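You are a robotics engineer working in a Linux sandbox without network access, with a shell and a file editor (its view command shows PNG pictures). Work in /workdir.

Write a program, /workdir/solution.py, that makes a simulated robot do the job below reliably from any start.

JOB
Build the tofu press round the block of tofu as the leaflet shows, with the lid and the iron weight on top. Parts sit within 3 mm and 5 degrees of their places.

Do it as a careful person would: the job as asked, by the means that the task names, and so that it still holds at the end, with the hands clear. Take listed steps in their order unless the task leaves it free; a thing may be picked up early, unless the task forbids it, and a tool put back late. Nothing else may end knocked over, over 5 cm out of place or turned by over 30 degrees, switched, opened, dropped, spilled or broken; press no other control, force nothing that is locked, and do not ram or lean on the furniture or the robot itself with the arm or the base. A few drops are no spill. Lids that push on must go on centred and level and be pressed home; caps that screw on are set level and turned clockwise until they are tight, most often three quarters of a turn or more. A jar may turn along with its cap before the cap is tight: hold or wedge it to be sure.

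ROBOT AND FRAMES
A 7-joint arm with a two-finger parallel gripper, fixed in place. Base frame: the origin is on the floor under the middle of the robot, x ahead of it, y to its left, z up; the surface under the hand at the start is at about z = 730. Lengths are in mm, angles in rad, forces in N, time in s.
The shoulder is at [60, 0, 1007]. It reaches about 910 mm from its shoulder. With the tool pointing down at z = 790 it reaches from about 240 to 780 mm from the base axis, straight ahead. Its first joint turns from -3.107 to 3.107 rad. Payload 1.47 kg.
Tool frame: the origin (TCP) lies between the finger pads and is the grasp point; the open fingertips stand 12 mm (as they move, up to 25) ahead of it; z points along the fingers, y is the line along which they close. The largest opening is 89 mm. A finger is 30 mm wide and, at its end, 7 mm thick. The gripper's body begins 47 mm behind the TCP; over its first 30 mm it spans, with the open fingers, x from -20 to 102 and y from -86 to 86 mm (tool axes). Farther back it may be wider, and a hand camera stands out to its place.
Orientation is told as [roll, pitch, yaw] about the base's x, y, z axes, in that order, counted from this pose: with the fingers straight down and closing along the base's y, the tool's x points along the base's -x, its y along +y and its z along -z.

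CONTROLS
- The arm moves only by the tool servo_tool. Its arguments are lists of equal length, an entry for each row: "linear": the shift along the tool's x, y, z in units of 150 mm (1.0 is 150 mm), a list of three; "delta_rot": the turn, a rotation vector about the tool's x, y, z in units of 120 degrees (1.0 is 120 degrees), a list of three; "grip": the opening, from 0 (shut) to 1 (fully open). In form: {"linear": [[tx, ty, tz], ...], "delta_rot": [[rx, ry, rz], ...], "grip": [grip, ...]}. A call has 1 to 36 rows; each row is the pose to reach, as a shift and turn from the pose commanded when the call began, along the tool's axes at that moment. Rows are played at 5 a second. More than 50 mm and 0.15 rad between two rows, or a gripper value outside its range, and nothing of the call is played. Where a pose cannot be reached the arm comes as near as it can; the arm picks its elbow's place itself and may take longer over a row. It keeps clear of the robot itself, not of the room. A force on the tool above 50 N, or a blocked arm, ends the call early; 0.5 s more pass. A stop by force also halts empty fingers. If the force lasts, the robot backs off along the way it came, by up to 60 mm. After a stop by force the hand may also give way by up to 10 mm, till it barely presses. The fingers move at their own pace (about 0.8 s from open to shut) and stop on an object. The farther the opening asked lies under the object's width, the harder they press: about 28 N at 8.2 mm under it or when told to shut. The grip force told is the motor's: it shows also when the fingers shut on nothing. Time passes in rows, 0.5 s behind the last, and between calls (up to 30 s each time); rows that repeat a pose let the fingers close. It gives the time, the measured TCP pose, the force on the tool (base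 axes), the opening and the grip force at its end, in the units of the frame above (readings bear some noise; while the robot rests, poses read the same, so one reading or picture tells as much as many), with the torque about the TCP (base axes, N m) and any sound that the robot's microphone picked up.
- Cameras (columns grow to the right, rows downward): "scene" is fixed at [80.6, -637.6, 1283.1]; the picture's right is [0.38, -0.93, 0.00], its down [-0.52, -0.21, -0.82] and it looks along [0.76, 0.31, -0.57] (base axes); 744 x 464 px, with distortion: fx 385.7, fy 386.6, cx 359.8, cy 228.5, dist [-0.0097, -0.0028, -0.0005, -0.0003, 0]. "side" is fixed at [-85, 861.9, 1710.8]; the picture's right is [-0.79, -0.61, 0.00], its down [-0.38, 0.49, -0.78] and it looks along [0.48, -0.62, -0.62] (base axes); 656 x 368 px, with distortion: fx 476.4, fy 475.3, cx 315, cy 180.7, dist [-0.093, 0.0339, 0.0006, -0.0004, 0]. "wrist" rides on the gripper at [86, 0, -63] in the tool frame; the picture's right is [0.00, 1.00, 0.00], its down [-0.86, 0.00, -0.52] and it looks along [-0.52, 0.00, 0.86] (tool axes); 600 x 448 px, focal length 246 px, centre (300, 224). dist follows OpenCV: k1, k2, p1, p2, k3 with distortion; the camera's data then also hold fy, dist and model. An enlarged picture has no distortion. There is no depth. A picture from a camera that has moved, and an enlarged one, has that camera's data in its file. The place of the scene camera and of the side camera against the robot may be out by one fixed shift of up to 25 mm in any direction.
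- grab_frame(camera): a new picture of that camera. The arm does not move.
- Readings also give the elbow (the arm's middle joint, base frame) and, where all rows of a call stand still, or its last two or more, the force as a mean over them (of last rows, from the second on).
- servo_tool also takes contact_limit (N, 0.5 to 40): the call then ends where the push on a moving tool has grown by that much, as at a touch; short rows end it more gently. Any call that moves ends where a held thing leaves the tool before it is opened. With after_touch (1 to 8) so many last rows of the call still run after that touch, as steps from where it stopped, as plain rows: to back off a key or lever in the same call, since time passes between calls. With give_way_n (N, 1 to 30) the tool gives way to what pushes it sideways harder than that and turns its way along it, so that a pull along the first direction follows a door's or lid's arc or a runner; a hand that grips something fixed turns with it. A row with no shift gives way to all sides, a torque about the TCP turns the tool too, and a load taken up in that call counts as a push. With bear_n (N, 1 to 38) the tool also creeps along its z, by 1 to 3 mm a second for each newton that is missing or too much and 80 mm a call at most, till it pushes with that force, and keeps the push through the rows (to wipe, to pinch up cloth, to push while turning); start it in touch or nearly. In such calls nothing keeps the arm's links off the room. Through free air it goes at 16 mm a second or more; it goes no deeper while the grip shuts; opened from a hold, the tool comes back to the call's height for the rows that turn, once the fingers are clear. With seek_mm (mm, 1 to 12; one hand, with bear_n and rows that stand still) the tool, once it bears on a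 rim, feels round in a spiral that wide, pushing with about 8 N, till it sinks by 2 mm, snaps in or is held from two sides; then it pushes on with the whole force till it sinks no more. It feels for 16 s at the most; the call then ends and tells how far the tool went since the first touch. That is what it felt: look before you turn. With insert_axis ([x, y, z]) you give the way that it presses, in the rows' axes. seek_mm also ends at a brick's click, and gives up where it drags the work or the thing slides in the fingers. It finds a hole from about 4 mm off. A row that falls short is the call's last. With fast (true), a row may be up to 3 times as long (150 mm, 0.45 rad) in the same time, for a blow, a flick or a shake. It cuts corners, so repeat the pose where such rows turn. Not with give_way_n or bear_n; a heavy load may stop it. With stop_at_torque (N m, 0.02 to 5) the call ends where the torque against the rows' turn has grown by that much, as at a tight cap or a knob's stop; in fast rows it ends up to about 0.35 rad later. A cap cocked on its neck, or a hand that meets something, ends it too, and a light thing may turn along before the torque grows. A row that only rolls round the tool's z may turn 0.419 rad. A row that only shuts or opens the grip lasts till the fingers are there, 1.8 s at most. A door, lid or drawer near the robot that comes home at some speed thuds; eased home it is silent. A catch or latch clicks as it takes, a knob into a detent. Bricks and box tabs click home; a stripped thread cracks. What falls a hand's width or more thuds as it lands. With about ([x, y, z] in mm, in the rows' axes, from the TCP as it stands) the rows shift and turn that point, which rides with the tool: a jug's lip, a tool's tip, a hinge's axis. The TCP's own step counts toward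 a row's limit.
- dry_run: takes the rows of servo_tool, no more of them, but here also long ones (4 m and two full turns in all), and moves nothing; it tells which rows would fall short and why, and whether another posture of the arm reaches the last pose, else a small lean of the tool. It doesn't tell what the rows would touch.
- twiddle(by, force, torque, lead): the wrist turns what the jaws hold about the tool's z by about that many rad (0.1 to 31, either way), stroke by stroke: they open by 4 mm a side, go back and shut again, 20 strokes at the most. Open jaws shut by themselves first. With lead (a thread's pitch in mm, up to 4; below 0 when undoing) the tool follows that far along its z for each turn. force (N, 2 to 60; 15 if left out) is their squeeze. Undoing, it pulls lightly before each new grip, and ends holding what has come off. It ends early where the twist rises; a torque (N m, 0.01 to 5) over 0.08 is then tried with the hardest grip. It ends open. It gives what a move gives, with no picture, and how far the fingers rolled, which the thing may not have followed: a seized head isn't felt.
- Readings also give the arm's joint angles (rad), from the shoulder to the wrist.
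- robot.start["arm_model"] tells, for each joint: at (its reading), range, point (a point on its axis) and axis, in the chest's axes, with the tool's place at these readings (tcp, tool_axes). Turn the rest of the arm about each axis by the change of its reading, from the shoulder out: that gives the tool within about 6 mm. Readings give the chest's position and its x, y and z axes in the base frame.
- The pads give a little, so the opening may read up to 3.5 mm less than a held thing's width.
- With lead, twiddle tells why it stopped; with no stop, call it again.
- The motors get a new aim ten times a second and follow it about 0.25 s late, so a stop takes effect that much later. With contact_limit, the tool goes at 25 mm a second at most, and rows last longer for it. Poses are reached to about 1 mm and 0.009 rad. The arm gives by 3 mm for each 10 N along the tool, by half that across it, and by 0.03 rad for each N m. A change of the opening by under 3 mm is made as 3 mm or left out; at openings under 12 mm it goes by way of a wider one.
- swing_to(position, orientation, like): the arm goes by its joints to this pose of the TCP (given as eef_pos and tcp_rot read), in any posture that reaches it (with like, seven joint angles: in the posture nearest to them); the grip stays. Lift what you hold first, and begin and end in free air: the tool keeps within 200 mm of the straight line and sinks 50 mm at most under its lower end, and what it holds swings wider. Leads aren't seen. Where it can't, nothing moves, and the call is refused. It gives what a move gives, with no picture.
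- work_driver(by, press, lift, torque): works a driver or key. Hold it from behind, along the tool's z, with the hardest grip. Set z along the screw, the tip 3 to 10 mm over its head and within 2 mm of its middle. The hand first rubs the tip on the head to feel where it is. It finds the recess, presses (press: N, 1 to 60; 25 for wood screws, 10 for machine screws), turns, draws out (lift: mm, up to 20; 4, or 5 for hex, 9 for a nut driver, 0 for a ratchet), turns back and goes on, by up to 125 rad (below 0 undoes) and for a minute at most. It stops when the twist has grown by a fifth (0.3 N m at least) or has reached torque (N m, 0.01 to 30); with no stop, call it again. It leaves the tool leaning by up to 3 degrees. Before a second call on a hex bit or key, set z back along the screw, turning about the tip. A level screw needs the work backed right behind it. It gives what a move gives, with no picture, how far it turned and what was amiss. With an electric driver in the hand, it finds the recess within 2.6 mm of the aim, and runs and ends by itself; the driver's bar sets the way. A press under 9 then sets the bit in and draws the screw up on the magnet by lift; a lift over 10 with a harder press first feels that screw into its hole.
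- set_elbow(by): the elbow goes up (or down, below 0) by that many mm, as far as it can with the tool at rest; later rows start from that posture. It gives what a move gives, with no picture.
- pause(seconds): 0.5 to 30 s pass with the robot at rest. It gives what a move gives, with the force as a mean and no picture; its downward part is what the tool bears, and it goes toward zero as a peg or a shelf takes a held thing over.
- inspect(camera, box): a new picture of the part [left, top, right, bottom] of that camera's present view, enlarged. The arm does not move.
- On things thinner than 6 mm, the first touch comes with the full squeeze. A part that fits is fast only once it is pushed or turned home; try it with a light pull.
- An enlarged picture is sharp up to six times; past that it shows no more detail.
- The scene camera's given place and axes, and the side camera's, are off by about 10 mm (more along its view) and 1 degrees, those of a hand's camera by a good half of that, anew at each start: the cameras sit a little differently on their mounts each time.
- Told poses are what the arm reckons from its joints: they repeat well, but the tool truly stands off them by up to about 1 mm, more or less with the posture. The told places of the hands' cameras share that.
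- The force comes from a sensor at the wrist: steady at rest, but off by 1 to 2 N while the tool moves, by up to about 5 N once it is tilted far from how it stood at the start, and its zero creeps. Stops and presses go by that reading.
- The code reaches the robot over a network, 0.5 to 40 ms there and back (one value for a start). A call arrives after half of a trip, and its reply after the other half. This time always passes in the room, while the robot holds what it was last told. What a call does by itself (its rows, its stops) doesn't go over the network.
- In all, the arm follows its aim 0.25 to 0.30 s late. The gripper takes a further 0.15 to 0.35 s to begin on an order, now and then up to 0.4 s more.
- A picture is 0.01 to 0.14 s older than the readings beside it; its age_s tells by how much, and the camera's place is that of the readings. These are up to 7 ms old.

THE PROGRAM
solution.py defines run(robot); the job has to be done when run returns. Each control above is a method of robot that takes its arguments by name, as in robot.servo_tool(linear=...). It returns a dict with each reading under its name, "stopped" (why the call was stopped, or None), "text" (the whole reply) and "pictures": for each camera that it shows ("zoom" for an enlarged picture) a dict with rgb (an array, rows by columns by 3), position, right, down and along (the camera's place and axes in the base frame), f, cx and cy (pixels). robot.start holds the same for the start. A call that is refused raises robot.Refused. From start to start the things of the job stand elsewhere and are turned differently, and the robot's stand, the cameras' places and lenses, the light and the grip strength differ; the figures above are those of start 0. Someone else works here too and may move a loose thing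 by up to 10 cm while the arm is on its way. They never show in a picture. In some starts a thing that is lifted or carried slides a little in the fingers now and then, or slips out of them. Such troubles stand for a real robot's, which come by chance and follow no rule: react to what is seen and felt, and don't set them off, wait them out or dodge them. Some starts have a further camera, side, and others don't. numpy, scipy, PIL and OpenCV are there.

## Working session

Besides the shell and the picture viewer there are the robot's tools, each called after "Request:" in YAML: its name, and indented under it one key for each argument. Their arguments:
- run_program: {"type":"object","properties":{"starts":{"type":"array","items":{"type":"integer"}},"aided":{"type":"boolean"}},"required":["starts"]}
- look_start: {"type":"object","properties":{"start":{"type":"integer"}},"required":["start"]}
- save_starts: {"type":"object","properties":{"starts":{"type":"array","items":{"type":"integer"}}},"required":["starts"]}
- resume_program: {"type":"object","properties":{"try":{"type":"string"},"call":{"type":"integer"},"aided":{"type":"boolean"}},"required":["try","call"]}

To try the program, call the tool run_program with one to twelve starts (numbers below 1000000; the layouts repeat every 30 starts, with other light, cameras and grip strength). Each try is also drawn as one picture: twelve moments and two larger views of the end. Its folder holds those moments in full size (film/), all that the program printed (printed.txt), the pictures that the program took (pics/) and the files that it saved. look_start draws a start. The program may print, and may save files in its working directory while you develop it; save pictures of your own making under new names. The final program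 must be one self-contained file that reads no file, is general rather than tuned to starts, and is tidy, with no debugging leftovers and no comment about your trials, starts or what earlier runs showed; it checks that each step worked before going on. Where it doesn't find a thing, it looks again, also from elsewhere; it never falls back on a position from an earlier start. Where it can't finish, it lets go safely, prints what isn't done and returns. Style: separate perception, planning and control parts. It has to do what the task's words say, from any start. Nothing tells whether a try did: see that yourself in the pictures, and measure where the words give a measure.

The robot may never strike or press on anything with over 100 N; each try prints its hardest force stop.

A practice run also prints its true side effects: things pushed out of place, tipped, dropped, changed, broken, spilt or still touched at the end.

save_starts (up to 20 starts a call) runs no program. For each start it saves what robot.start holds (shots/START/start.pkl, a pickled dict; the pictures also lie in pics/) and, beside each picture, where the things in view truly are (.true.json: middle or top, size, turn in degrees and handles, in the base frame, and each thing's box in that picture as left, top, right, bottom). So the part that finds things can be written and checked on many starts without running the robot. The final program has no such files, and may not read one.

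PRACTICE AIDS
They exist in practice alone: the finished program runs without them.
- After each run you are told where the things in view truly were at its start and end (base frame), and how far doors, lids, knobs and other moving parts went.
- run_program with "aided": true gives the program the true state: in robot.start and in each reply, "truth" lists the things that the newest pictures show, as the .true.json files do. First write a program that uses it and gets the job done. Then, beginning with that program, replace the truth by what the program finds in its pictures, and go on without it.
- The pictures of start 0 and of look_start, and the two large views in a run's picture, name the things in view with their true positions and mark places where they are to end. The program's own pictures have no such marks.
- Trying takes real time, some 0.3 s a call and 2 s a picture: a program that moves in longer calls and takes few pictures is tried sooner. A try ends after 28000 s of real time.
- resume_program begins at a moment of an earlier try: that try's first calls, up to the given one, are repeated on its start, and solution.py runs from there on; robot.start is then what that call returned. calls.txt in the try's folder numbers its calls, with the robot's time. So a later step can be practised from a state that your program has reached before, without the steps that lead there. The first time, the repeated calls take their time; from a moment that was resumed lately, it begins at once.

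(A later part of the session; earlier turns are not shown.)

```bash
cd /workdir && cat > solution.py <<'E'
def run(robot):
    out=[]
    def g(o,y=0,z=0,n=2):
        o=o if isinstance(o,list) else [o]*n
        return robot.servo_tool(linear=[[0,y/150,z/150]]*len(o),delta_rot=[[0,0,0]]*len(o),grip=[x/88.8 for x in o])
    P={'sep':[59.3,56.2,53.1,50,46.9],'rows':[59.3,[56.2,53.1,50,46.9,46.9]],'s53':[53.5,50.4,47.3],'s54':[57.8,54.7,51.6,48.5],'cur':[50.5,47.4]}
    for name,steps in P.items():
        for y in(1.3,-2.6,1.3,0,-2,3,-1):
            t0=g(80,y)['time_s'];s='%s y%.1f'%(name,y)
            for o in steps:
                r=g(o);s+=' | %.1f %.1f%s'%(r['width'],r['grasp_force'],' STOP%.1f'%(r['time_s']-t0) if r['stopped'] else '');t0=r['time_s']
                if r['stopped']: break
            out.append(s+str(r['ft_force']));g(80)
    open('log.txt','w').write('\n'.join(out))
E
```

```text
(no output)
```

Request:
resume_program:
  try: "022_start11"
  call: 44

```text
start 11: the program ran to its end; ended at 339 s after 178 calls; force stops 0; side effects: none; picture: runs/024_start11/film.png
truly, at the start (base frame, mm): grooved stone slab middle [626.0, 92.0, 743.0], turned 118.0 degrees; firm tofu block middle [511.0, -214.0, 763.0], turned 94.0 degrees; long mould board middle [636.0, 381.0, 777.0], turned -57.0 degrees; short mould board middle [549.0, 324.0, 773.0], turned -57.0 degrees; long mould board middle [679.0, 409.0, 777.0], turned -57.0 degrees; short mould board middle [592.0, 352.0, 773.0], turned -57.0 degrees; pressing lid middle [715.0, -134.0, 765.0], turned -109.0 degrees; iron ring weight middle [511.0, -378.0, 745.0], turned 34.0 degrees; blue tofu plate middle [519.0, -168.0, 734.0], turned -96.0 degrees
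truly, at the end (base frame, mm): grooved stone slab middle [626.0, 92.0, 743.0], turned 118.0 degrees; firm tofu block middle [510.0, -216.0, 763.0], turned 95.0 degrees; long mould board middle [636.0, 381.0, 777.0], turned -57.0 degrees; short mould board middle [549.0, 324.0, 773.0], turned -57.0 degrees; long mould board middle [679.0, 409.0, 777.0], turned -57.0 degrees; short mould board middle [592.0, 352.0, 773.0], turned -57.0 degrees; pressing lid middle [715.0, -134.0, 765.0], turned -109.0 degrees; iron ring weight middle [511.0, -378.0, 745.0], turned 34.0 degrees; blue tofu plate middle [520.0, -168.0, 734.0], turned -96.0 degrees
```

```bash
cd /workdir && cat runs/024_start11/log.txt
```

```text
sep y1.3 | 58.8 0.0 | 55.9 0.6 | 52.8 2.5 | 49.9 3.3 | 49.9 8.1 STOP2.3[-0.2, 0.4, 1.7]
sep y-2.6 | 60.0 0.7 | 55.9 1.5 | 53.2 3.0 | 60.0 0.0 STOP1.5[-0.2, 0.1, -0.1]
sep y1.3 | 59.2 0.0 | 56.4 0.9 | 52.4 2.3 | 50.9 2.6 | 49.9 9.2 STOP2.1[0.2, -0.7, -0.2]
sep y0.0 | 59.5 0.0 | 56.9 0.0 | 52.8 0.0 | 52.4 5.1 STOP1.4[-0.3, -0.4, -0.2]
sep y-2.0 | 59.2 0.1 | 56.4 0.7 | 53.5 0.8 | 49.6 2.6 | 47.2 4.3[-0.5, -0.8, 2.9]
sep y3.0 | 59.2 0.1 | 56.4 0.8 | 54.0 0.4 | 50.9 2.4 | 47.5 6.6 STOP1.9[0.0, 0.0, 0.3]
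sep y-1.0 | 59.2 0.0 | 55.9 0.1 | 53.5 1.2 | 49.2 2.0 | 48.0 4.1 STOP2.0[0.8, -0.3, 0.2]
rows y1.3 | 58.8 0.1 | 48.0 6.5 STOP2.2[0.3, -0.4, 0.1]
rows y-2.6 | 59.5 0.1 | 46.4 5.9[-1.1, -0.1, 2.7]
rows y1.3 | 59.5 0.0 | 50.4 1.4 STOP2.2[-0.2, 0.4, 0.0]
rows y0.0 | 59.5 0.0 | 48.4 6.9 STOP2.6[-0.7, -0.1, 0.0]
rows y-2.0 | 59.2 0.0 | 49.2 9.7 STOP2.4[0.3, -0.6, 0.2]
rows y3.0 | 59.2 0.0 | 47.2 5.4 STOP2.6[0.3, 0.0, 0.1]
rows y-1.0 | 59.5 0.0 | 46.8 4.4[0.2, -1.2, 0.8]
s53 y1.3 | 54.0 0.6 | 49.6 7.0 | 49.6 0.2 STOP0.9[0.9, -0.2, -0.6]
s53 y-2.6 | 54.0 0.5 | 50.9 2.2 | 49.2 2.3 STOP2.0[0.4, -0.5, 0.0]
s53 y1.3 | 53.2 0.4 | 49.9 1.3 | 47.5 3.0[0.1, -0.5, 0.5]
s53 y0.0 | 53.2 0.1 | 51.1 1.8 | 46.8 4.3[0.6, -0.3, 0.9]
s53 y-2.0 | 54.0 0.4 | 49.9 1.8 | 48.4 8.6 STOP2.1[0.0, 0.0, -0.3]
s53 y3.0 | 53.5 1.2 | 49.9 2.2 | 47.5 3.2[-0.1, -0.1, 1.5]
s53 y-1.0 | 53.5 0.8 | 50.4 2.0 | 57.1 0.0 STOP1.7[-0.5, -0.6, 0.2]
s54 y1.3 | 58.0 0.0 | 55.2 0.2 | 52.0 1.7 | 47.5 3.1[-0.2, 0.2, 1.2]
s54 y-2.6 | 58.3 0.4 | 54.8 0.4 | 54.4 0.1 | 49.2 2.3[-0.3, -0.2, 0.0]
s54 y1.3 | 58.0 0.0 | 55.2 0.2 | 49.2 15.6 | 46.8 0.1[-0.4, 0.1, -0.2]
s54 y0.0 | 58.0 0.1 | 55.2 0.0 | 51.6 1.7 | 48.0 3.2[0.1, -0.1, 0.6]
s54 y-2.0 | 58.0 0.0 | 55.2 1.0 | 52.0 2.2 | 47.5 3.6[0.4, -1.1, 0.7]
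s54 y3.0 | 58.0 1.2 | 55.2 0.7 | 52.0 0.1 STOP1.8[-0.3, -0.3, -0.2]
s54 y-1.0 | 58.0 0.0 | 54.8 0.0 | 52.0 0.0 STOP1.7[-0.2, -0.2, 0.3]
cur y1.3 | 50.9 1.9 | 50.4 9.0 STOP1.7[-0.3, 0.3, 0.0]
cur y-2.6 | 50.4 2.3 | 49.6 1.3 STOP1.9[0.1, -0.6, 0.0]
cur y1.3 | 51.1 1.7 | 48.0 6.6 STOP1.9[-0.2, -0.3, -0.1]
cur y0.0 | 51.1 2.1 | 46.8 4.4[-0.3, -0.8, 0.6]
cur y-2.0 | 50.4 2.5 | 49.6 2.6 STOP1.9[-0.8, -0.3, -0.1]
cur y3.0 | 51.6 3.3 | 48.4 3.4[0.9, -0.4, 1.1]
cur y-1.0 | 51.1 1.7 | 48.8 7.9 STOP2.0[-1.8, 1.0, 0.8]
```

```bash
cd /workdir; ls; ls parts dev; wc -l parts/*; cat mk.sh; cat parts/10_geometry* parts/20_models*
```

```text
dev
lg
mk.sh
mont.py
parts
parts_old
pics
runs
shots
solution.py
st.py
st2.py
start0
dev:
base0.py
cal0.py
cal9.pkl
ed.py
hook.py
lib.py
model.py
mounts.pkl
rec.py
sf.py
survey.py
t1.py
t10.py
t11.py
t12.py
t13.py
t14.py
t15.py
t2.py
t3.py
t4.py
t5.py
t6.py
t7.py
t8.py
t9.py
vis0.py
x1.py

parts:
10_geometry.py
20_models.py
30_fit.py
40_find.py
45_scene.py
50_kin.py
60_plan.py
70_arm.py
80_job.py
  107 parts/10_geometry.py
  198 parts/20_models.py
  187 parts/30_fit.py
  109 parts/40_find.py
  222 parts/45_scene.py
   80 parts/50_kin.py
  195 parts/60_plan.py
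  136 parts/70_arm.py
  290 parts/80_job.py
 1524 total
#!/bin/bash
# mk.sh [final]
cd /workdir
python3 - "$@" <<'P'
import glob,sys
s='\n\n\n'.join(open(f).read().strip('\n') for f in sorted(glob.glob('parts/*.py')))+'\n'
if 'final' not in sys.argv: s+=open('dev/hook.py').read()
for a in sys.argv[1:]:
    if a!='final': s+=open(a).read()
compile(s,'solution.py','exec');open('solution.py','w').write(s)
P
"""Builds the tofu press as its leaflet shows.

Order: tofu on the slab's mark, long boards into the grooves, short boards
across them, lid on the tofu, ring weight over the lid's peg.

Sections: geometry, part models, perception, planning, control, the job.
Lengths are in mm and angles in rad. A pose is a 4 x 4 matrix.
"""
import itertools

import cv2
import numpy as np
from scipy import ndimage, optimize
from scipy.spatial.transform import Rotation

# =============================================================================
# Geometry
# =============================================================================

X, Y, Z = np.eye(3)
TOOL_DOWN = np.diag([-1.0, 1.0, -1.0])
TABLE_Z = 730.0
deg = np.radians


def rotation(vector):
    return cv2.Rodrigues(np.asarray(vector, float))[0]


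def rotvec(matrix):
    return Rotation.from_matrix(matrix[:3, :3]).as_rotvec()


def rigid(matrix=np.eye(3), place=(0, 0, 0)):
    pose = np.eye(4)
    pose[:3, :3] = matrix
    pose[:3, 3] = place
    return pose


def shift(x=0.0, y=0.0, z=0.0):
    return rigid(place=(x, y, z))


def turn(axis, angle):
    return rigid(rotation(axis * angle))


def raised(pose, height):
    return shift(z=height) @ pose


def backed(tool, distance):
    return tool @ shift(z=-distance)


def about(point, motion):
    """The motion, made about a point instead of the origin."""
    return shift(*point) @ motion @ shift(*-np.asarray(point, float))


def level(x, y, z, yaw):
    return rigid(rotation(Z * yaw), (x, y, z))


def twist(step):
    return rigid(rotation(step[3:]), step[:3])


def untwist(pose):
    return np.r_[pose[:3, 3], rotvec(pose)]


def inverse(pose):
    return rigid(pose[:3, :3].T, -pose[:3, :3].T @ pose[:3, 3])


def carry(pose, points):
    return np.asarray(points, float) @ pose[:3, :3].T + pose[:3, 3]


def unit(vectors):
    vectors = np.asarray(vectors, float)
    return vectors / np.maximum(np.linalg.norm(vectors, axis=-1, keepdims=True), 1e-9)


def dots(a, b):
    return np.sum(a * b, axis=-1)


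def wrap(angle):
    return (angle + np.pi) % (2 * np.pi) - np.pi


def yaw_of(pose):
    return np.arctan2(pose[1, 0], pose[0, 0])


def tilt_of(pose):
    return np.arccos(np.clip(pose[2, 2], -1, 1))


def gap(a, b):
    """Distance and angle between two poses."""
    step = untwist(inverse(a) @ b)
    return np.linalg.norm(step[:3]), np.linalg.norm(step[3:])


# =============================================================================
# Part models: the edges that a camera can see, and the solids that hide them
# =============================================================================

FULL_OPENING = 88.8
THICKNESS = 9.0
GROOVE_Y, GROOVE_DEPTH, SLOT_X = 36.5, 8.0, 62.5
SLAB_HEIGHT, TOFU_HEIGHT, LID_THICKNESS, RING_HEIGHT = 26.0, 48.0, 12.0, 30.0
PEG_RADIUS, PEG_HEIGHT, RING_RADIUS = 9.0, 58.0, 28.0
RACK_FLOOR = 8.0
NONE = np.zeros(3)
LEAFLET_UP = np.array([0, np.sin(deg(28)), np.cos(deg(28))])


class Shape:
    """A rigid part. Its origin is the middle of its top face, x is its long way.

    Each edge sample has a place, a tangent, the normals of the two faces that
    meet there, the direction of its brighter side, a rounding radius, a weight
    for when it is an outline and for when both faces show, and a tone: whether
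    the part is brighter (1) or darker (-1) than what lies behind it.
    """

    def __init__(self, name, length, width, height, tone=0):
        self.name = name
        self.size = np.array([length, width, height], float)
        self.tone = tone
        self.samples = np.zeros((0, 19))
        self.solids = []

    def add(self, points, tangents, first, second, radius, bright, outline, crease):
        count = len(points)
        columns = [np.broadcast_to(c, (count, 3)) for c in (points, tangents, first, second, bright)]
        columns += [np.full((count, 1), c) for c in (radius, outline, crease, self.tone)]
        self.samples = np.vstack([self.samples, np.hstack(columns)])

    def line(self, a, b, first, second, radius=0.0, bright=NONE, outline=1.0, crease=0.0, spacing=4.0):
        a, b = np.array(a, float), np.array(b, float)
        count = max(2, round(np.linalg.norm(b - a) / spacing))
        points = a + np.outer((np.arange(count) + 0.5) / count, b - a)
        self.add(points, unit(b - a), first, second, radius, bright, outline, crease)

    def mark(self, a, b, bright, weight=1.0, spacing=4.0):
        self.line(a, b, Z, Z, bright=bright, crease=weight, spacing=spacing)

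    def rim(self, radius, z, face, outward=1, bright=0, outline=1.0, crease=0.0, spacing=3.0):
        angles = np.linspace(0, 2 * np.pi, round(2 * np.pi * radius / spacing), endpoint=False)
        radial = np.c_[np.cos(angles), np.sin(angles), 0 * angles]
        self.add(radial * radius + Z * z, np.cross(Z, radial), face, radial * outward,
                 0.0, radial * bright, outline, crease)

    def barrel(self, radius, low, high, weight=1.0):
        for sx, sy in itertools.product((-1, 1), repeat=2):
            self.line(Z * low, Z * high, X * sx, Y * sy, radius, outline=weight)

    def solid(self, low, high):
        low, high = np.array(low, float), np.array(high, float)
        self.solids.append((shift(*(low + high) / 2), (high - low) / 2))

    def block(self, radius, crease=0.0, foot=1.0):
        """The twelve edges and the solid of the part's bounding box."""
        half, middle = self.size / 2, -Z * self.size[2] / 2
        axes = np.eye(3)
        for i, j, k in ((0, 1, 2), (1, 0, 2), (2, 0, 1)):
            for sj, sk in itertools.product((-1, 1), repeat=2):
                centre = middle + axes[j] * sj * (half[j] - radius) + axes[k] * sk * (half[k] - radius)
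                run = axes[i] * (half[i] - radius - 1)
                at_foot = k == 2 and sk < 0
                self.line(centre - run, centre + run, axes[j] * sj, axes[k] * sk, radius,
                          outline=foot if at_foot else 1.0, crease=crease)
        self.solid(middle - half, middle + half)
        return self

    def boxes(self, pose, grow=0.0):
        return [(pose @ place, half + grow) for place, half in self.solids]


def make_slab():
    slab = Shape("slab", 210, 140, SLAB_HEIGHT).block(radius=2.0, foot=0.3)
    slab.samples[:, 16] *= 0.3
    for s in (-1, 1):
        for inner in (-1, 1):
            slab.mark((-50, s * 26 + 0.9 * inner, 0), (50, s * 26 + 0.9 * inner, 0), -Y * inner)
            slab.mark((s * 53 + 0.9 * inner, -23, 0), (s * 53 + 0.9 * inner, 23, 0), -X * inner, spacing=2.5)
            wall = s * GROOVE_Y + inner * 4.8
            slab.mark((-83, wall, -1.2), (83, wall, -1.2), Y * inner, 0.5)
        for y in (-GROOVE_Y, GROOVE_Y):
            slab.mark((s * 85.3, y - 3.5, -1.2), (s * 85.3, y + 3.5, -1.2), X * s, 0.5, spacing=2.0)
    return slab


def make_board(name, length, height, slot_x, slots_up):
    board = Shape(name, length, THICKNESS, height, tone=1)
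    end, face, bevel = length / 2, THICKNESS / 2, 2.0
    near, far = slot_x - 4.9, slot_x + 4.9
    out, mouth, back = (Z, 0.0, -height) if slots_up else (-Z, -height, 0.0)
    floor, throat = mouth - 35.0 * out[2], mouth - bevel * out[2]

    def across(x, z, first, second, crease):
        board.line((x, 1 - face, z), (x, face - 1, z), first, second, crease=crease, spacing=1.0)

    for s in (-1, 1):
        y = s * face
        for a, b in ((-end, -far - bevel), (bevel - near, near - bevel), (far + bevel, end)):
            board.line((a + 1, y, mouth), (b - 1, y, mouth), out, Y * s, crease=0.6 * slots_up)
        board.line((1 - end, y, back), (end - 1, y, back), -out, Y * s, crease=0.6 * (not slots_up))
        across(s * end, 0, Z, X * s, 0.6)
        across(s * end, -height, -Z, X * s, 0.0)
        for e in (-1, 1):
            board.line((e * end, y, -1), (e * end, y, 1 - height), X * e, Y * s, crease=0.3)
        for x, side in ((s * near, s), (s * far, -s)):
            slope = unit(X * side + out)
            across(x - side * bevel, mouth, out, slope, 0.4)
            across(x, throat, slope, X * side, 0.6)
            for e in (-1, 1):
                board.line((x, e * face, throat), (x, e * face, floor + 2 * out[2]), X * side, Y * e, crease=0.3)
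    for a, b in ((-end, -far), (-near, near), (far, end)):
        board.solid((a, -face, min(throat, back)), (b, face, max(throat, back)))
        board.solid((a + bevel * (a > -end), -face, -height), (b - bevel * (b < end), face, 0))
    board.solid((-end, -face, min(floor, back)), (end, face, max(floor, back)))
    return board


def make_tofu(width=56.0):
    return Shape("tofu", 110, width, TOFU_HEIGHT, tone=1).block(radius=3.0, foot=0.7)


def make_lid():
    lid = Shape("lid", 113, 61, LID_THICKNESS, tone=1).block(radius=1.5, crease=0.0, foot=0.5)
    lid.tone = 0
    lid.barrel(PEG_RADIUS, 3, PEG_HEIGHT - 4, 0.5)
    lid.rim(PEG_RADIUS, PEG_HEIGHT - 2.5, Z, outline=0.5, crease=0.3, spacing=2.0)
    lid.rim(PEG_RADIUS - 2.5, PEG_HEIGHT, Z, outline=0.5, crease=0.3, spacing=2.0)
    lid.solid((-PEG_RADIUS + 1, -PEG_RADIUS + 1, 0), (PEG_RADIUS - 1, PEG_RADIUS - 1, PEG_HEIGHT - 2.5))
    return lid


def make_ring():
    ring = Shape("ring weight", 2 * RING_RADIUS, 2 * RING_RADIUS, RING_HEIGHT, tone=-1)
    ring.rim(RING_RADIUS, -1.0, Z, crease=0.3)
    ring.rim(RING_RADIUS, 1.0 - RING_HEIGHT, -Z, outline=0.4)
    ring.barrel(RING_RADIUS, 2 - RING_HEIGHT, -2, 0.6)
    ring.rim(12.0, 0.0, Z, outward=-1, bright=1, outline=0.3, crease=0.3)
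    ring.solid((-20, -20, -RING_HEIGHT), (20, 20, 0))
    return ring


def make_leaflet():
    """A sheet that leans back; its origin is the middle of its lower edge."""
    leaflet = Shape("leaflet", 420, 193, 0, tone=1)
    leaflet.line((-208, 0, 2), (208, 0, 2), Z, Z, bright=Y, crease=1.0, spacing=8.0)
    for s in (-1, 1):
        foot = np.array([s * 210, 0, 2])
        leaflet.line(foot, foot + 200 * LEAFLET_UP, Z, Z, bright=-X * s, crease=1.0, spacing=8.0)
    return leaflet


def joined(name, size, members):
    """One shape out of several (shape, pose) pairs."""
    whole = Shape(name, *size)
    for shape, pose in members:
        samples = shape.samples.copy()
        samples[:, :15] = (samples[:, :15].reshape(-1, 5, 3) @ pose[:3, :3].T).reshape(-1, 15)
        samples[:, :3] += pose[:3, 3]
        whole.samples = np.vstack([whole.samples, samples])
        whole.solids += shape.boxes(pose)
    return whole


SLAB = make_slab()
TOFU = make_tofu()
LONG = make_board("long board", 170, 78, SLOT_X, slots_up=True)
SHORT = make_board("short board", 122, 70, GROOVE_Y, slots_up=False)
LID = make_lid()
RING = make_ring()
RACK = Shape("rack", 180, 200, 20, tone=1).block(radius=0.5, foot=0.5)
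RACK_PLACES = [(board, shift(0, y, RACK_FLOOR + board.size[2] - RACK.size[2]))
               for board, y in ((SHORT, -78), (SHORT, -26), (LONG, 26), (LONG, 78))]
FULL_RACK = joined("rack", RACK.size, [(RACK, np.eye(4))] + RACK_PLACES)
LEAFLET = make_leaflet()


def fingertip(opening):
    """How far the fingertips stand ahead of the TCP: they swing on 55 mm links."""
    return np.sqrt(55.0 ** 2 - (35.5 - (FULL_OPENING - opening) / 2) ** 2) - 30.0


def finger_boxes(tool, opening, grow=0.0):
    """The fingers as boxes, which grow everywhere but at the pads."""
    tip, boxes = fingertip(opening), []
    for s in (-1, 1):
        for near, far, inner, outer in ((0, 14, 0, 7), (14, 42, 0, 14), (42, 90, 4, 34)):
            centre = (0, s * (opening + inner + outer + grow) / 2, tip - (near + far) / 2)
            half = (15 + grow, (outer - inner + grow) / 2, (far - near) / 2 + grow)
            boxes.append((tool @ shift(*centre), np.array(half)))
    return boxes
```

```bash
cd /workdir; cat parts/30_fit* parts/40_find*
```

```text
# =============================================================================
# Perception: fitting part models to the edges in hand camera pictures
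# =============================================================================

NOMINAL_MOUNT = rigid(rotation(Z * deg(90)) @ rotation(X * deg(-31.13)), (86.2, 0.0, -62.5))
FIXED = 1e-5


class View:
    """A picture of the hand camera with the tool pose that it was taken from."""

    def __init__(self, picture, opening):
        axes = np.array([picture[k] for k in ("right", "down", "along")]).T
        told = rigid(Rotation.from_matrix(axes).as_matrix(), picture["position"])
        self.tool = told @ inverse(NOMINAL_MOUNT)
        self.opening = opening
        self.f = picture["f"]
        self.centre = np.array([picture["cx"], picture["cy"]]) - 0.5
        self.rgb = np.asarray(picture["rgb"])
        self.size = np.array(self.rgb.shape[1::-1])
        self.blurs = {}

    def blurred(self, sigma):
        if sigma not in self.blurs:
            self.blurs[sigma] = cv2.GaussianBlur(self.rgb.astype(np.float32), (0, 0), sigma)
        return self.blurs[sigma]

    def project(self, mount, points):
        """Pixels and depths of points of the base frame."""
        local = carry(inverse(self.tool @ mount), points)
        depth = np.maximum(local[..., 2], 1e-3)
        return local[..., :2] / depth[..., None] * self.f + self.centre, depth

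    def inside(self, pixels, margin=2):
        return np.all((pixels >= margin) & (pixels <= self.size - 1 - margin), axis=-1)

    def colours(self, pixels, sigma):
        grid = np.clip(pixels, -10, 5000).astype(np.float32)
        return cv2.remap(self.blurred(sigma), grid[..., 0], grid[..., 1], cv2.INTER_LINEAR,
                         borderMode=cv2.BORDER_REPLICATE)


def hidden(points, eye, boxes):
    """Which points lie behind one of the boxes, as seen from the eye."""
    result = np.zeros(len(points), bool)
    for pose, half in boxes:
        local = (points - pose[:3, 3]) @ pose[:3, :3]
        ray = (eye - pose[:3, 3]) @ pose[:3, :3] - local
        ray[np.abs(ray) < 1e-9] = 1e-9
        a, b = (-half - local) / ray, (half - local) / ray
        enter, leave = np.minimum(a, b).max(1), np.maximum(a, b).min(1)
        result |= (enter < leave) & (leave > 0) & (enter < 1)
    return result


class Edges:
    """The samples of a shape that show in a view, and the picture's edges near each."""

    STEPS = 14
    CHOICES = 3

    def __init__(self, view, mount, shape, pose, blockers):
        self.view = view
        eye = (view.tool @ mount)[:3, 3]
        point, tangent, first, second, bright = (shape.samples[:, i:i + 3] for i in range(0, 15, 3))
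        radius, as_outline, as_crease, tone = shape.samples[:, 15:].T
        sight = unit(carry(inverse(pose), eye) - point)
        shows_first, shows_second = dots(first, sight) > 0.07, dots(second, sight) > 0.07
        outline = shows_first != shows_second
        weight = outline * as_outline + (shows_first & shows_second) * as_crease
        across = unit(np.cross(tangent, sight))
        across *= np.where(dots(across, first + second) < 0, -1, 1)[:, None]
        point = point + across * radius[:, None]
        bright = bright - across * (tone * (outline & ~bright.any(1)))[:, None]

        world = carry(pose, point)
        pixels, depth = view.project(mount, world)
        keep = (weight > 0) & (depth > 20) & view.inside(pixels, 4) & (np.abs(dots(tangent, sight)) < 0.97)
        boxes = shape.boxes(pose, -1.3) + finger_boxes(view.tool, view.opening, 2.0) + list(blockers)
        keep[keep] = ~hidden(world[keep], eye, boxes)

        self.points, self.weight, self.pixels = point[keep], weight[keep], pixels[keep]
        self.scale = depth[keep] / view.f
        along = unit(view.project(mount, carry(pose, (point + 0.1 * tangent)[keep]))[0] - self.pixels)
        self.along, self.normal = along, along[:, ::-1] * (1, -1)
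        lit = view.project(mount, carry(pose, (point + 0.1 * bright)[keep]))[0] - self.pixels
        self.polarity = np.sign(dots(lit, self.normal)) * bright[keep].any(1)

    def __len__(self):
        return len(self.points)

    def search(self, reach):
        """Finds the strongest picture edges within reach (mm) across each sample."""
        span = np.maximum(reach / self.scale, 4.0)
        pace = span / self.STEPS
        sigma = min((0.8, 1.3, 2.0, 3.0), key=lambda s: abs(s - np.median(pace)))
        ticks = np.arange(-self.STEPS - 1, self.STEPS + 2)
        line = self.pixels[:, None] + self.normal[:, None] * (pace[:, None] * ticks)[..., None]
        side = self.along[:, None] * 2.0 * sigma
        profile = sum(self.view.colours(line + side * k, sigma) for k in (-1, 0, 1)) / 3
        slope = np.gradient(profile, axis=1) * (2.5 * np.hypot(sigma, 0.7) / pace)[:, None, None]
        contrast = np.linalg.norm(slope, axis=2) / (np.linalg.norm(profile, axis=2).mean(1, keepdims=True) + 25)
        wrong_way = slope[..., 0] * self.polarity[:, None] < 0
        contrast = np.where(wrong_way, 0.15 * contrast, contrast)
        before, here, after = contrast[:, :-2], contrast[:, 1:-1], contrast[:, 2:]
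        peak = (here > before) & (here >= after) & self.view.inside(line[:, 1:-1])
        nudge = 0.5 * (before - after) / np.minimum(before - 2 * here + after, -1e-9)
        best = np.argsort(-here * peak, axis=1)[:, :self.CHOICES]
        strength = np.take_along_axis(here * peak, best, 1)
        self.offsets = np.take_along_axis(ticks[1:-1] + np.clip(nudge, -1, 1), best, 1) * pace[:, None]
        self.trust = strength ** 2 / (strength ** 2 + 0.06 ** 2) * np.sqrt(strength / (strength[:, :1] + 1e-9))

    def misses(self, mount, pose, tolerance):
        """For each sample, the distance (mm) to its likeliest edge and how well that fits."""
        moved = dots(self.view.project(mount, carry(pose, self.points))[0] - self.pixels, self.normal)
        miss = (self.offsets - moved[:, None]) * self.scale[:, None]
        spread = np.maximum(tolerance, 0.8 * self.scale)[:, None]
        support = self.trust / (1 + (miss / spread) ** 2) ** 2
        best = np.argmax(support, axis=1)[:, None]
        return np.take_along_axis(miss, best, 1)[:, 0], np.take_along_axis(support, best, 1)[:, 0]

    def jacobian(self, mount, pose):
        """How the samples move across their edges (mm) with the part's and the mount's twist."""
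        relative = inverse(self.view.tool @ mount) @ pose
        local = carry(relative, self.points)
        push = np.c_[self.normal, -dots(self.normal, local[:, :2]) / local[:, 2]]
        own = push @ relative[:3, :3]
        return np.c_[own, np.cross(self.points, own), -push, -np.cross(local, push)]


class Fit:
    """A fitted pose. Its score is the share of the visible edges that were found."""

    def __init__(self, pose, mount, score, seen):
        self.pose, self.mount, self.score, self.seen = pose, mount, score, seen


def fit_shape(shape, guess, views, mount, freedom, blockers=(), reaches=(6, 3, 1.5, 1.5),
              mount_freedom=(FIXED,) * 6, anchor=None):
    """Refines a pose, and the camera mount if that is free, until model and pictures agree.

    Freedoms are the standard deviations of the twists about the anchor (or the guess).
    """
    stiffness = 1 / np.r_[freedom, mount_freedom] ** 2
    anchor = guess if anchor is None else anchor
    pose, first_mount, found = guess, mount, []
    for reach in reaches:
        found = [e for e in (Edges(v, mount, shape, pose, blockers) for v in views) if len(e) >= 6]
        if not found:
            return Fit(guess, first_mount, 0.0, 0.0)
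        for edges in found:
            edges.search(reach)
        for tolerance in (0.7 * reach, 0.45 * reach, 0.3 * reach):
            strain = np.r_[untwist(inverse(anchor) @ pose), untwist(inverse(first_mount) @ mount)]
            normal, pull = np.diag(stiffness), -stiffness * strain
            for edges in found:
                miss, support = edges.misses(mount, pose, tolerance)
                noise = 0.2 ** 2 + (0.4 * edges.scale) ** 2 + (0.15 * tolerance) ** 2
                jacobian = edges.jacobian(mount, pose)
                weighted = jacobian.T * (0.25 * edges.weight * support / noise)
                normal += weighted @ jacobian
                pull += weighted @ miss
            step = np.linalg.solve(normal, pull)
            pose, mount = pose @ twist(step[:6]), mount @ twist(step[6:])
    seen = sum(e.weight.sum() for e in found)
    score = sum(e.weight @ e.misses(mount, pose, 1.2)[1] for e in found) / seen
    return Fit(pose, mount, score, seen)



def hand_eye(views, sightings, guess):
    """The mount and the slab's level pose that explain where the slab seemed to be in each view.

    Returns them with the remaining error in mm.
    """
    marks = np.array([(x, y, 0) for x in (-80, 80) for y in (-40, 40)])
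    seen = [view.project(NOMINAL_MOUNT, carry(pose, marks))[0] for view, pose in zip(views, sightings)]
    spread = np.array([6, 6, 6, 0.008, 0.008, 0.008, 20, 20, 0.5, 0.1])

    def errors(x):
        mount, points = NOMINAL_MOUNT @ twist(x[:6]), carry(guess @ level(*x[6:]), marks)
        shown = [view.project(mount, points) for view in views]
        return np.ravel([(p - q) * depth[:, None] / v.f for (p, depth), q, v in zip(shown, seen, views)])

    x = optimize.least_squares(lambda x: np.r_[errors(x) / 0.4, x / spread], np.zeros(10), x_scale="jac").x
    return NOMINAL_MOUNT @ twist(x[:6]), guess @ level(*x[6:]), errors(x).std()

# =============================================================================
# Perception: searching the table for a part
# =============================================================================

WORK_AREA = ((220.0, 1000.0), (-620.0, 660.0))


class TableMap:
    """Edge directions of several views, laid onto level planes over the table."""

    CELL = 2.5
    DIRECTIONS = 24

    def __init__(self, views, mount, area=WORK_AREA):
        self.views, self.mount = views, mount
        self.xs, self.ys = (np.arange(low, high, self.CELL) for low, high in area)
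        self.planes = {}

    def plane(self, z):
        """For each direction, how clearly the views show an edge that is brighter that way."""
        z = round(z)
        if z not in self.planes:
            grid = np.stack(np.meshgrid(self.xs, self.ys, [z], indexing="ij"), -1)[:, :, 0]
            total = np.zeros((self.DIRECTIONS,) + grid.shape[:2], np.float32)
            count = np.full(grid.shape[:2], 0.5, np.float32)
            for view in self.views:
                self.add_view(view, grid, total, count)
            self.planes[z] = total / count
        return self.planes[z]

    def add_view(self, view, grid, total, count):
        pixels, depth = view.project(self.mount, grid)
        eye = (view.tool @ self.mount)[:3, 3]
        steep = unit(eye - grid)[..., 2]
        valid = view.inside(pixels, 3) & (depth > 40) & (steep > 0.45)
        coarse = grid[::4, ::4]
        covered = hidden(coarse.reshape(-1, 3), eye, finger_boxes(view.tool, view.opening, 3.0))
        valid &= ~np.kron(covered.reshape(coarse.shape[:2]), np.ones((4, 4), bool))[:len(self.xs), :len(self.ys)]
        if not valid.any():
            return
        sigma = 0.8 if np.median(depth[valid]) / view.f > 0.4 * self.CELL else 2.0
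        image = np.log(view.colours(pixels, sigma) + 15)
        dx, dy = (cv2.Sobel(image, cv2.CV_32F, j, 1 - j, scale=0.25) for j in (0, 1))
        power = np.sum(dx ** 2 + dy ** 2, axis=2)
        weight = (valid * steep ** 2).astype(np.float32)
        strength = power / (power + 0.15 ** 2)
        angle = np.arctan2(dy @ np.float32([1, 0.3, 0]), dx @ np.float32([1, 0.3, 0]))
        bins = np.round(angle * self.DIRECTIONS / (2 * np.pi)).astype(int) % self.DIRECTIONS
        layers = np.zeros_like(total)
        np.put_along_axis(layers, bins[None], (strength * valid)[None], 0)
        layers = np.maximum(layers, 0.8 * np.maximum(np.roll(layers, 1, 0), np.roll(layers, -1, 0)))
        for layer, sums in zip(layers, total):
            sums += cv2.GaussianBlur(cv2.dilate(layer, np.ones((2, 2))), (0, 0), 0.8) * weight
        count += weight

    def candidates(self, shape, rest, heights, sweep, count):
        """The best few poses of a shape that lies like `rest`, turned by up to `sweep`.

        Its level edges at the given heights (in its own frame) are matched.
        """
        point = carry(rest, shape.samples[:, :3])
        tangent, first, second, bright = (shape.samples[:, i:i + 3] @ rest[:3, :3].T for i in range(3, 15, 3))
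        radius, tone = shape.samples[:, 15], shape.samples[:, 18]
        outward = unit((first + second) * (1, 1, 0))
        point = point + (outward + Z) * radius[:, None] * 0.8
        polar = bright.any(1) | (tone != 0)
        bright = np.where(bright.any(1)[:, None], bright, -outward * np.where(tone < 0, -1, 1)[:, None])
        nearest = np.argmin(np.abs(point[:, 2:] - rest[2, 3] - np.array(heights)), axis=1)
        z = rest[2, 3] + np.array(heights)[nearest]
        usable = (np.abs(point[:, 2] - z) < 3) & (np.maximum(first[:, 2], second[:, 2]) > 0.5)
        usable &= np.hypot(bright[:, 0], bright[:, 1]) > 0.5
        cells = np.round(np.c_[point[:, :2] / 8, bright[:, :2]])[usable]
        chosen = np.flatnonzero(usable)[np.unique(cells, axis=0, return_index=True)[1]]

        extent = np.hypot(point[chosen, 0], point[chosen, 1]).max()
        pad = int(extent / self.CELL) + 2
        planes = {h: np.pad(self.plane(h), ((0, 0), (pad, pad), (pad, pad))) for h in set(z[chosen])}
        best = np.zeros((len(self.xs), len(self.ys)), np.float32)
        best_yaw = np.zeros_like(best)
        for yaw in np.linspace(0, sweep, max(1, int(sweep * extent / 5)), endpoint=False):
            spin = rotation(Z * yaw)
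            steps = np.round(point[chosen] @ spin.T / self.CELL).astype(int) + pad
            facing = (np.arctan2(bright[chosen, 1], bright[chosen, 0]) + yaw) * self.DIRECTIONS / (2 * np.pi)
            score = np.zeros_like(best)
            for (i, j, _), k, n in zip(steps, np.round(facing).astype(int), chosen):
                for flip in (0,) if polar[n] else (0, self.DIRECTIONS // 2):
                    score += planes[z[n]][(k + flip) % self.DIRECTIONS, i:i + len(self.xs), j:j + len(self.ys)]
            best_yaw[score > best] = yaw
            best = np.maximum(best, score)
        peaks = np.argwhere((best == ndimage.maximum_filter(best, 13)) & (best > 0))
        peaks = sorted(map(tuple, peaks), key=lambda p: -best[p])[:count]
        return [(best[i, j] / len(chosen), level(self.xs[i], self.ys[j], 0, best_yaw[i, j]) @ rest) for i, j in peaks]


def surface_colour(points, views, mount, blockers=()):
    """The median colour at some points: log brightness, redness and blueness."""
    seen = []
    for view in views:
        pixels, depth = view.project(mount, points)
        boxes = finger_boxes(view.tool, view.opening, 3.0) + list(blockers)
        free = view.inside(pixels) & (depth > 20) & ~hidden(points, (view.tool @ mount)[:3, 3], boxes)
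        if free.any():
            seen.append(view.colours(pixels[None, free], 0.8)[0])
    if not seen:
        return None
    red, green, blue = np.log(np.vstack(seen) + 4).T
    return np.median([green, red - green, blue - green], axis=1)
```

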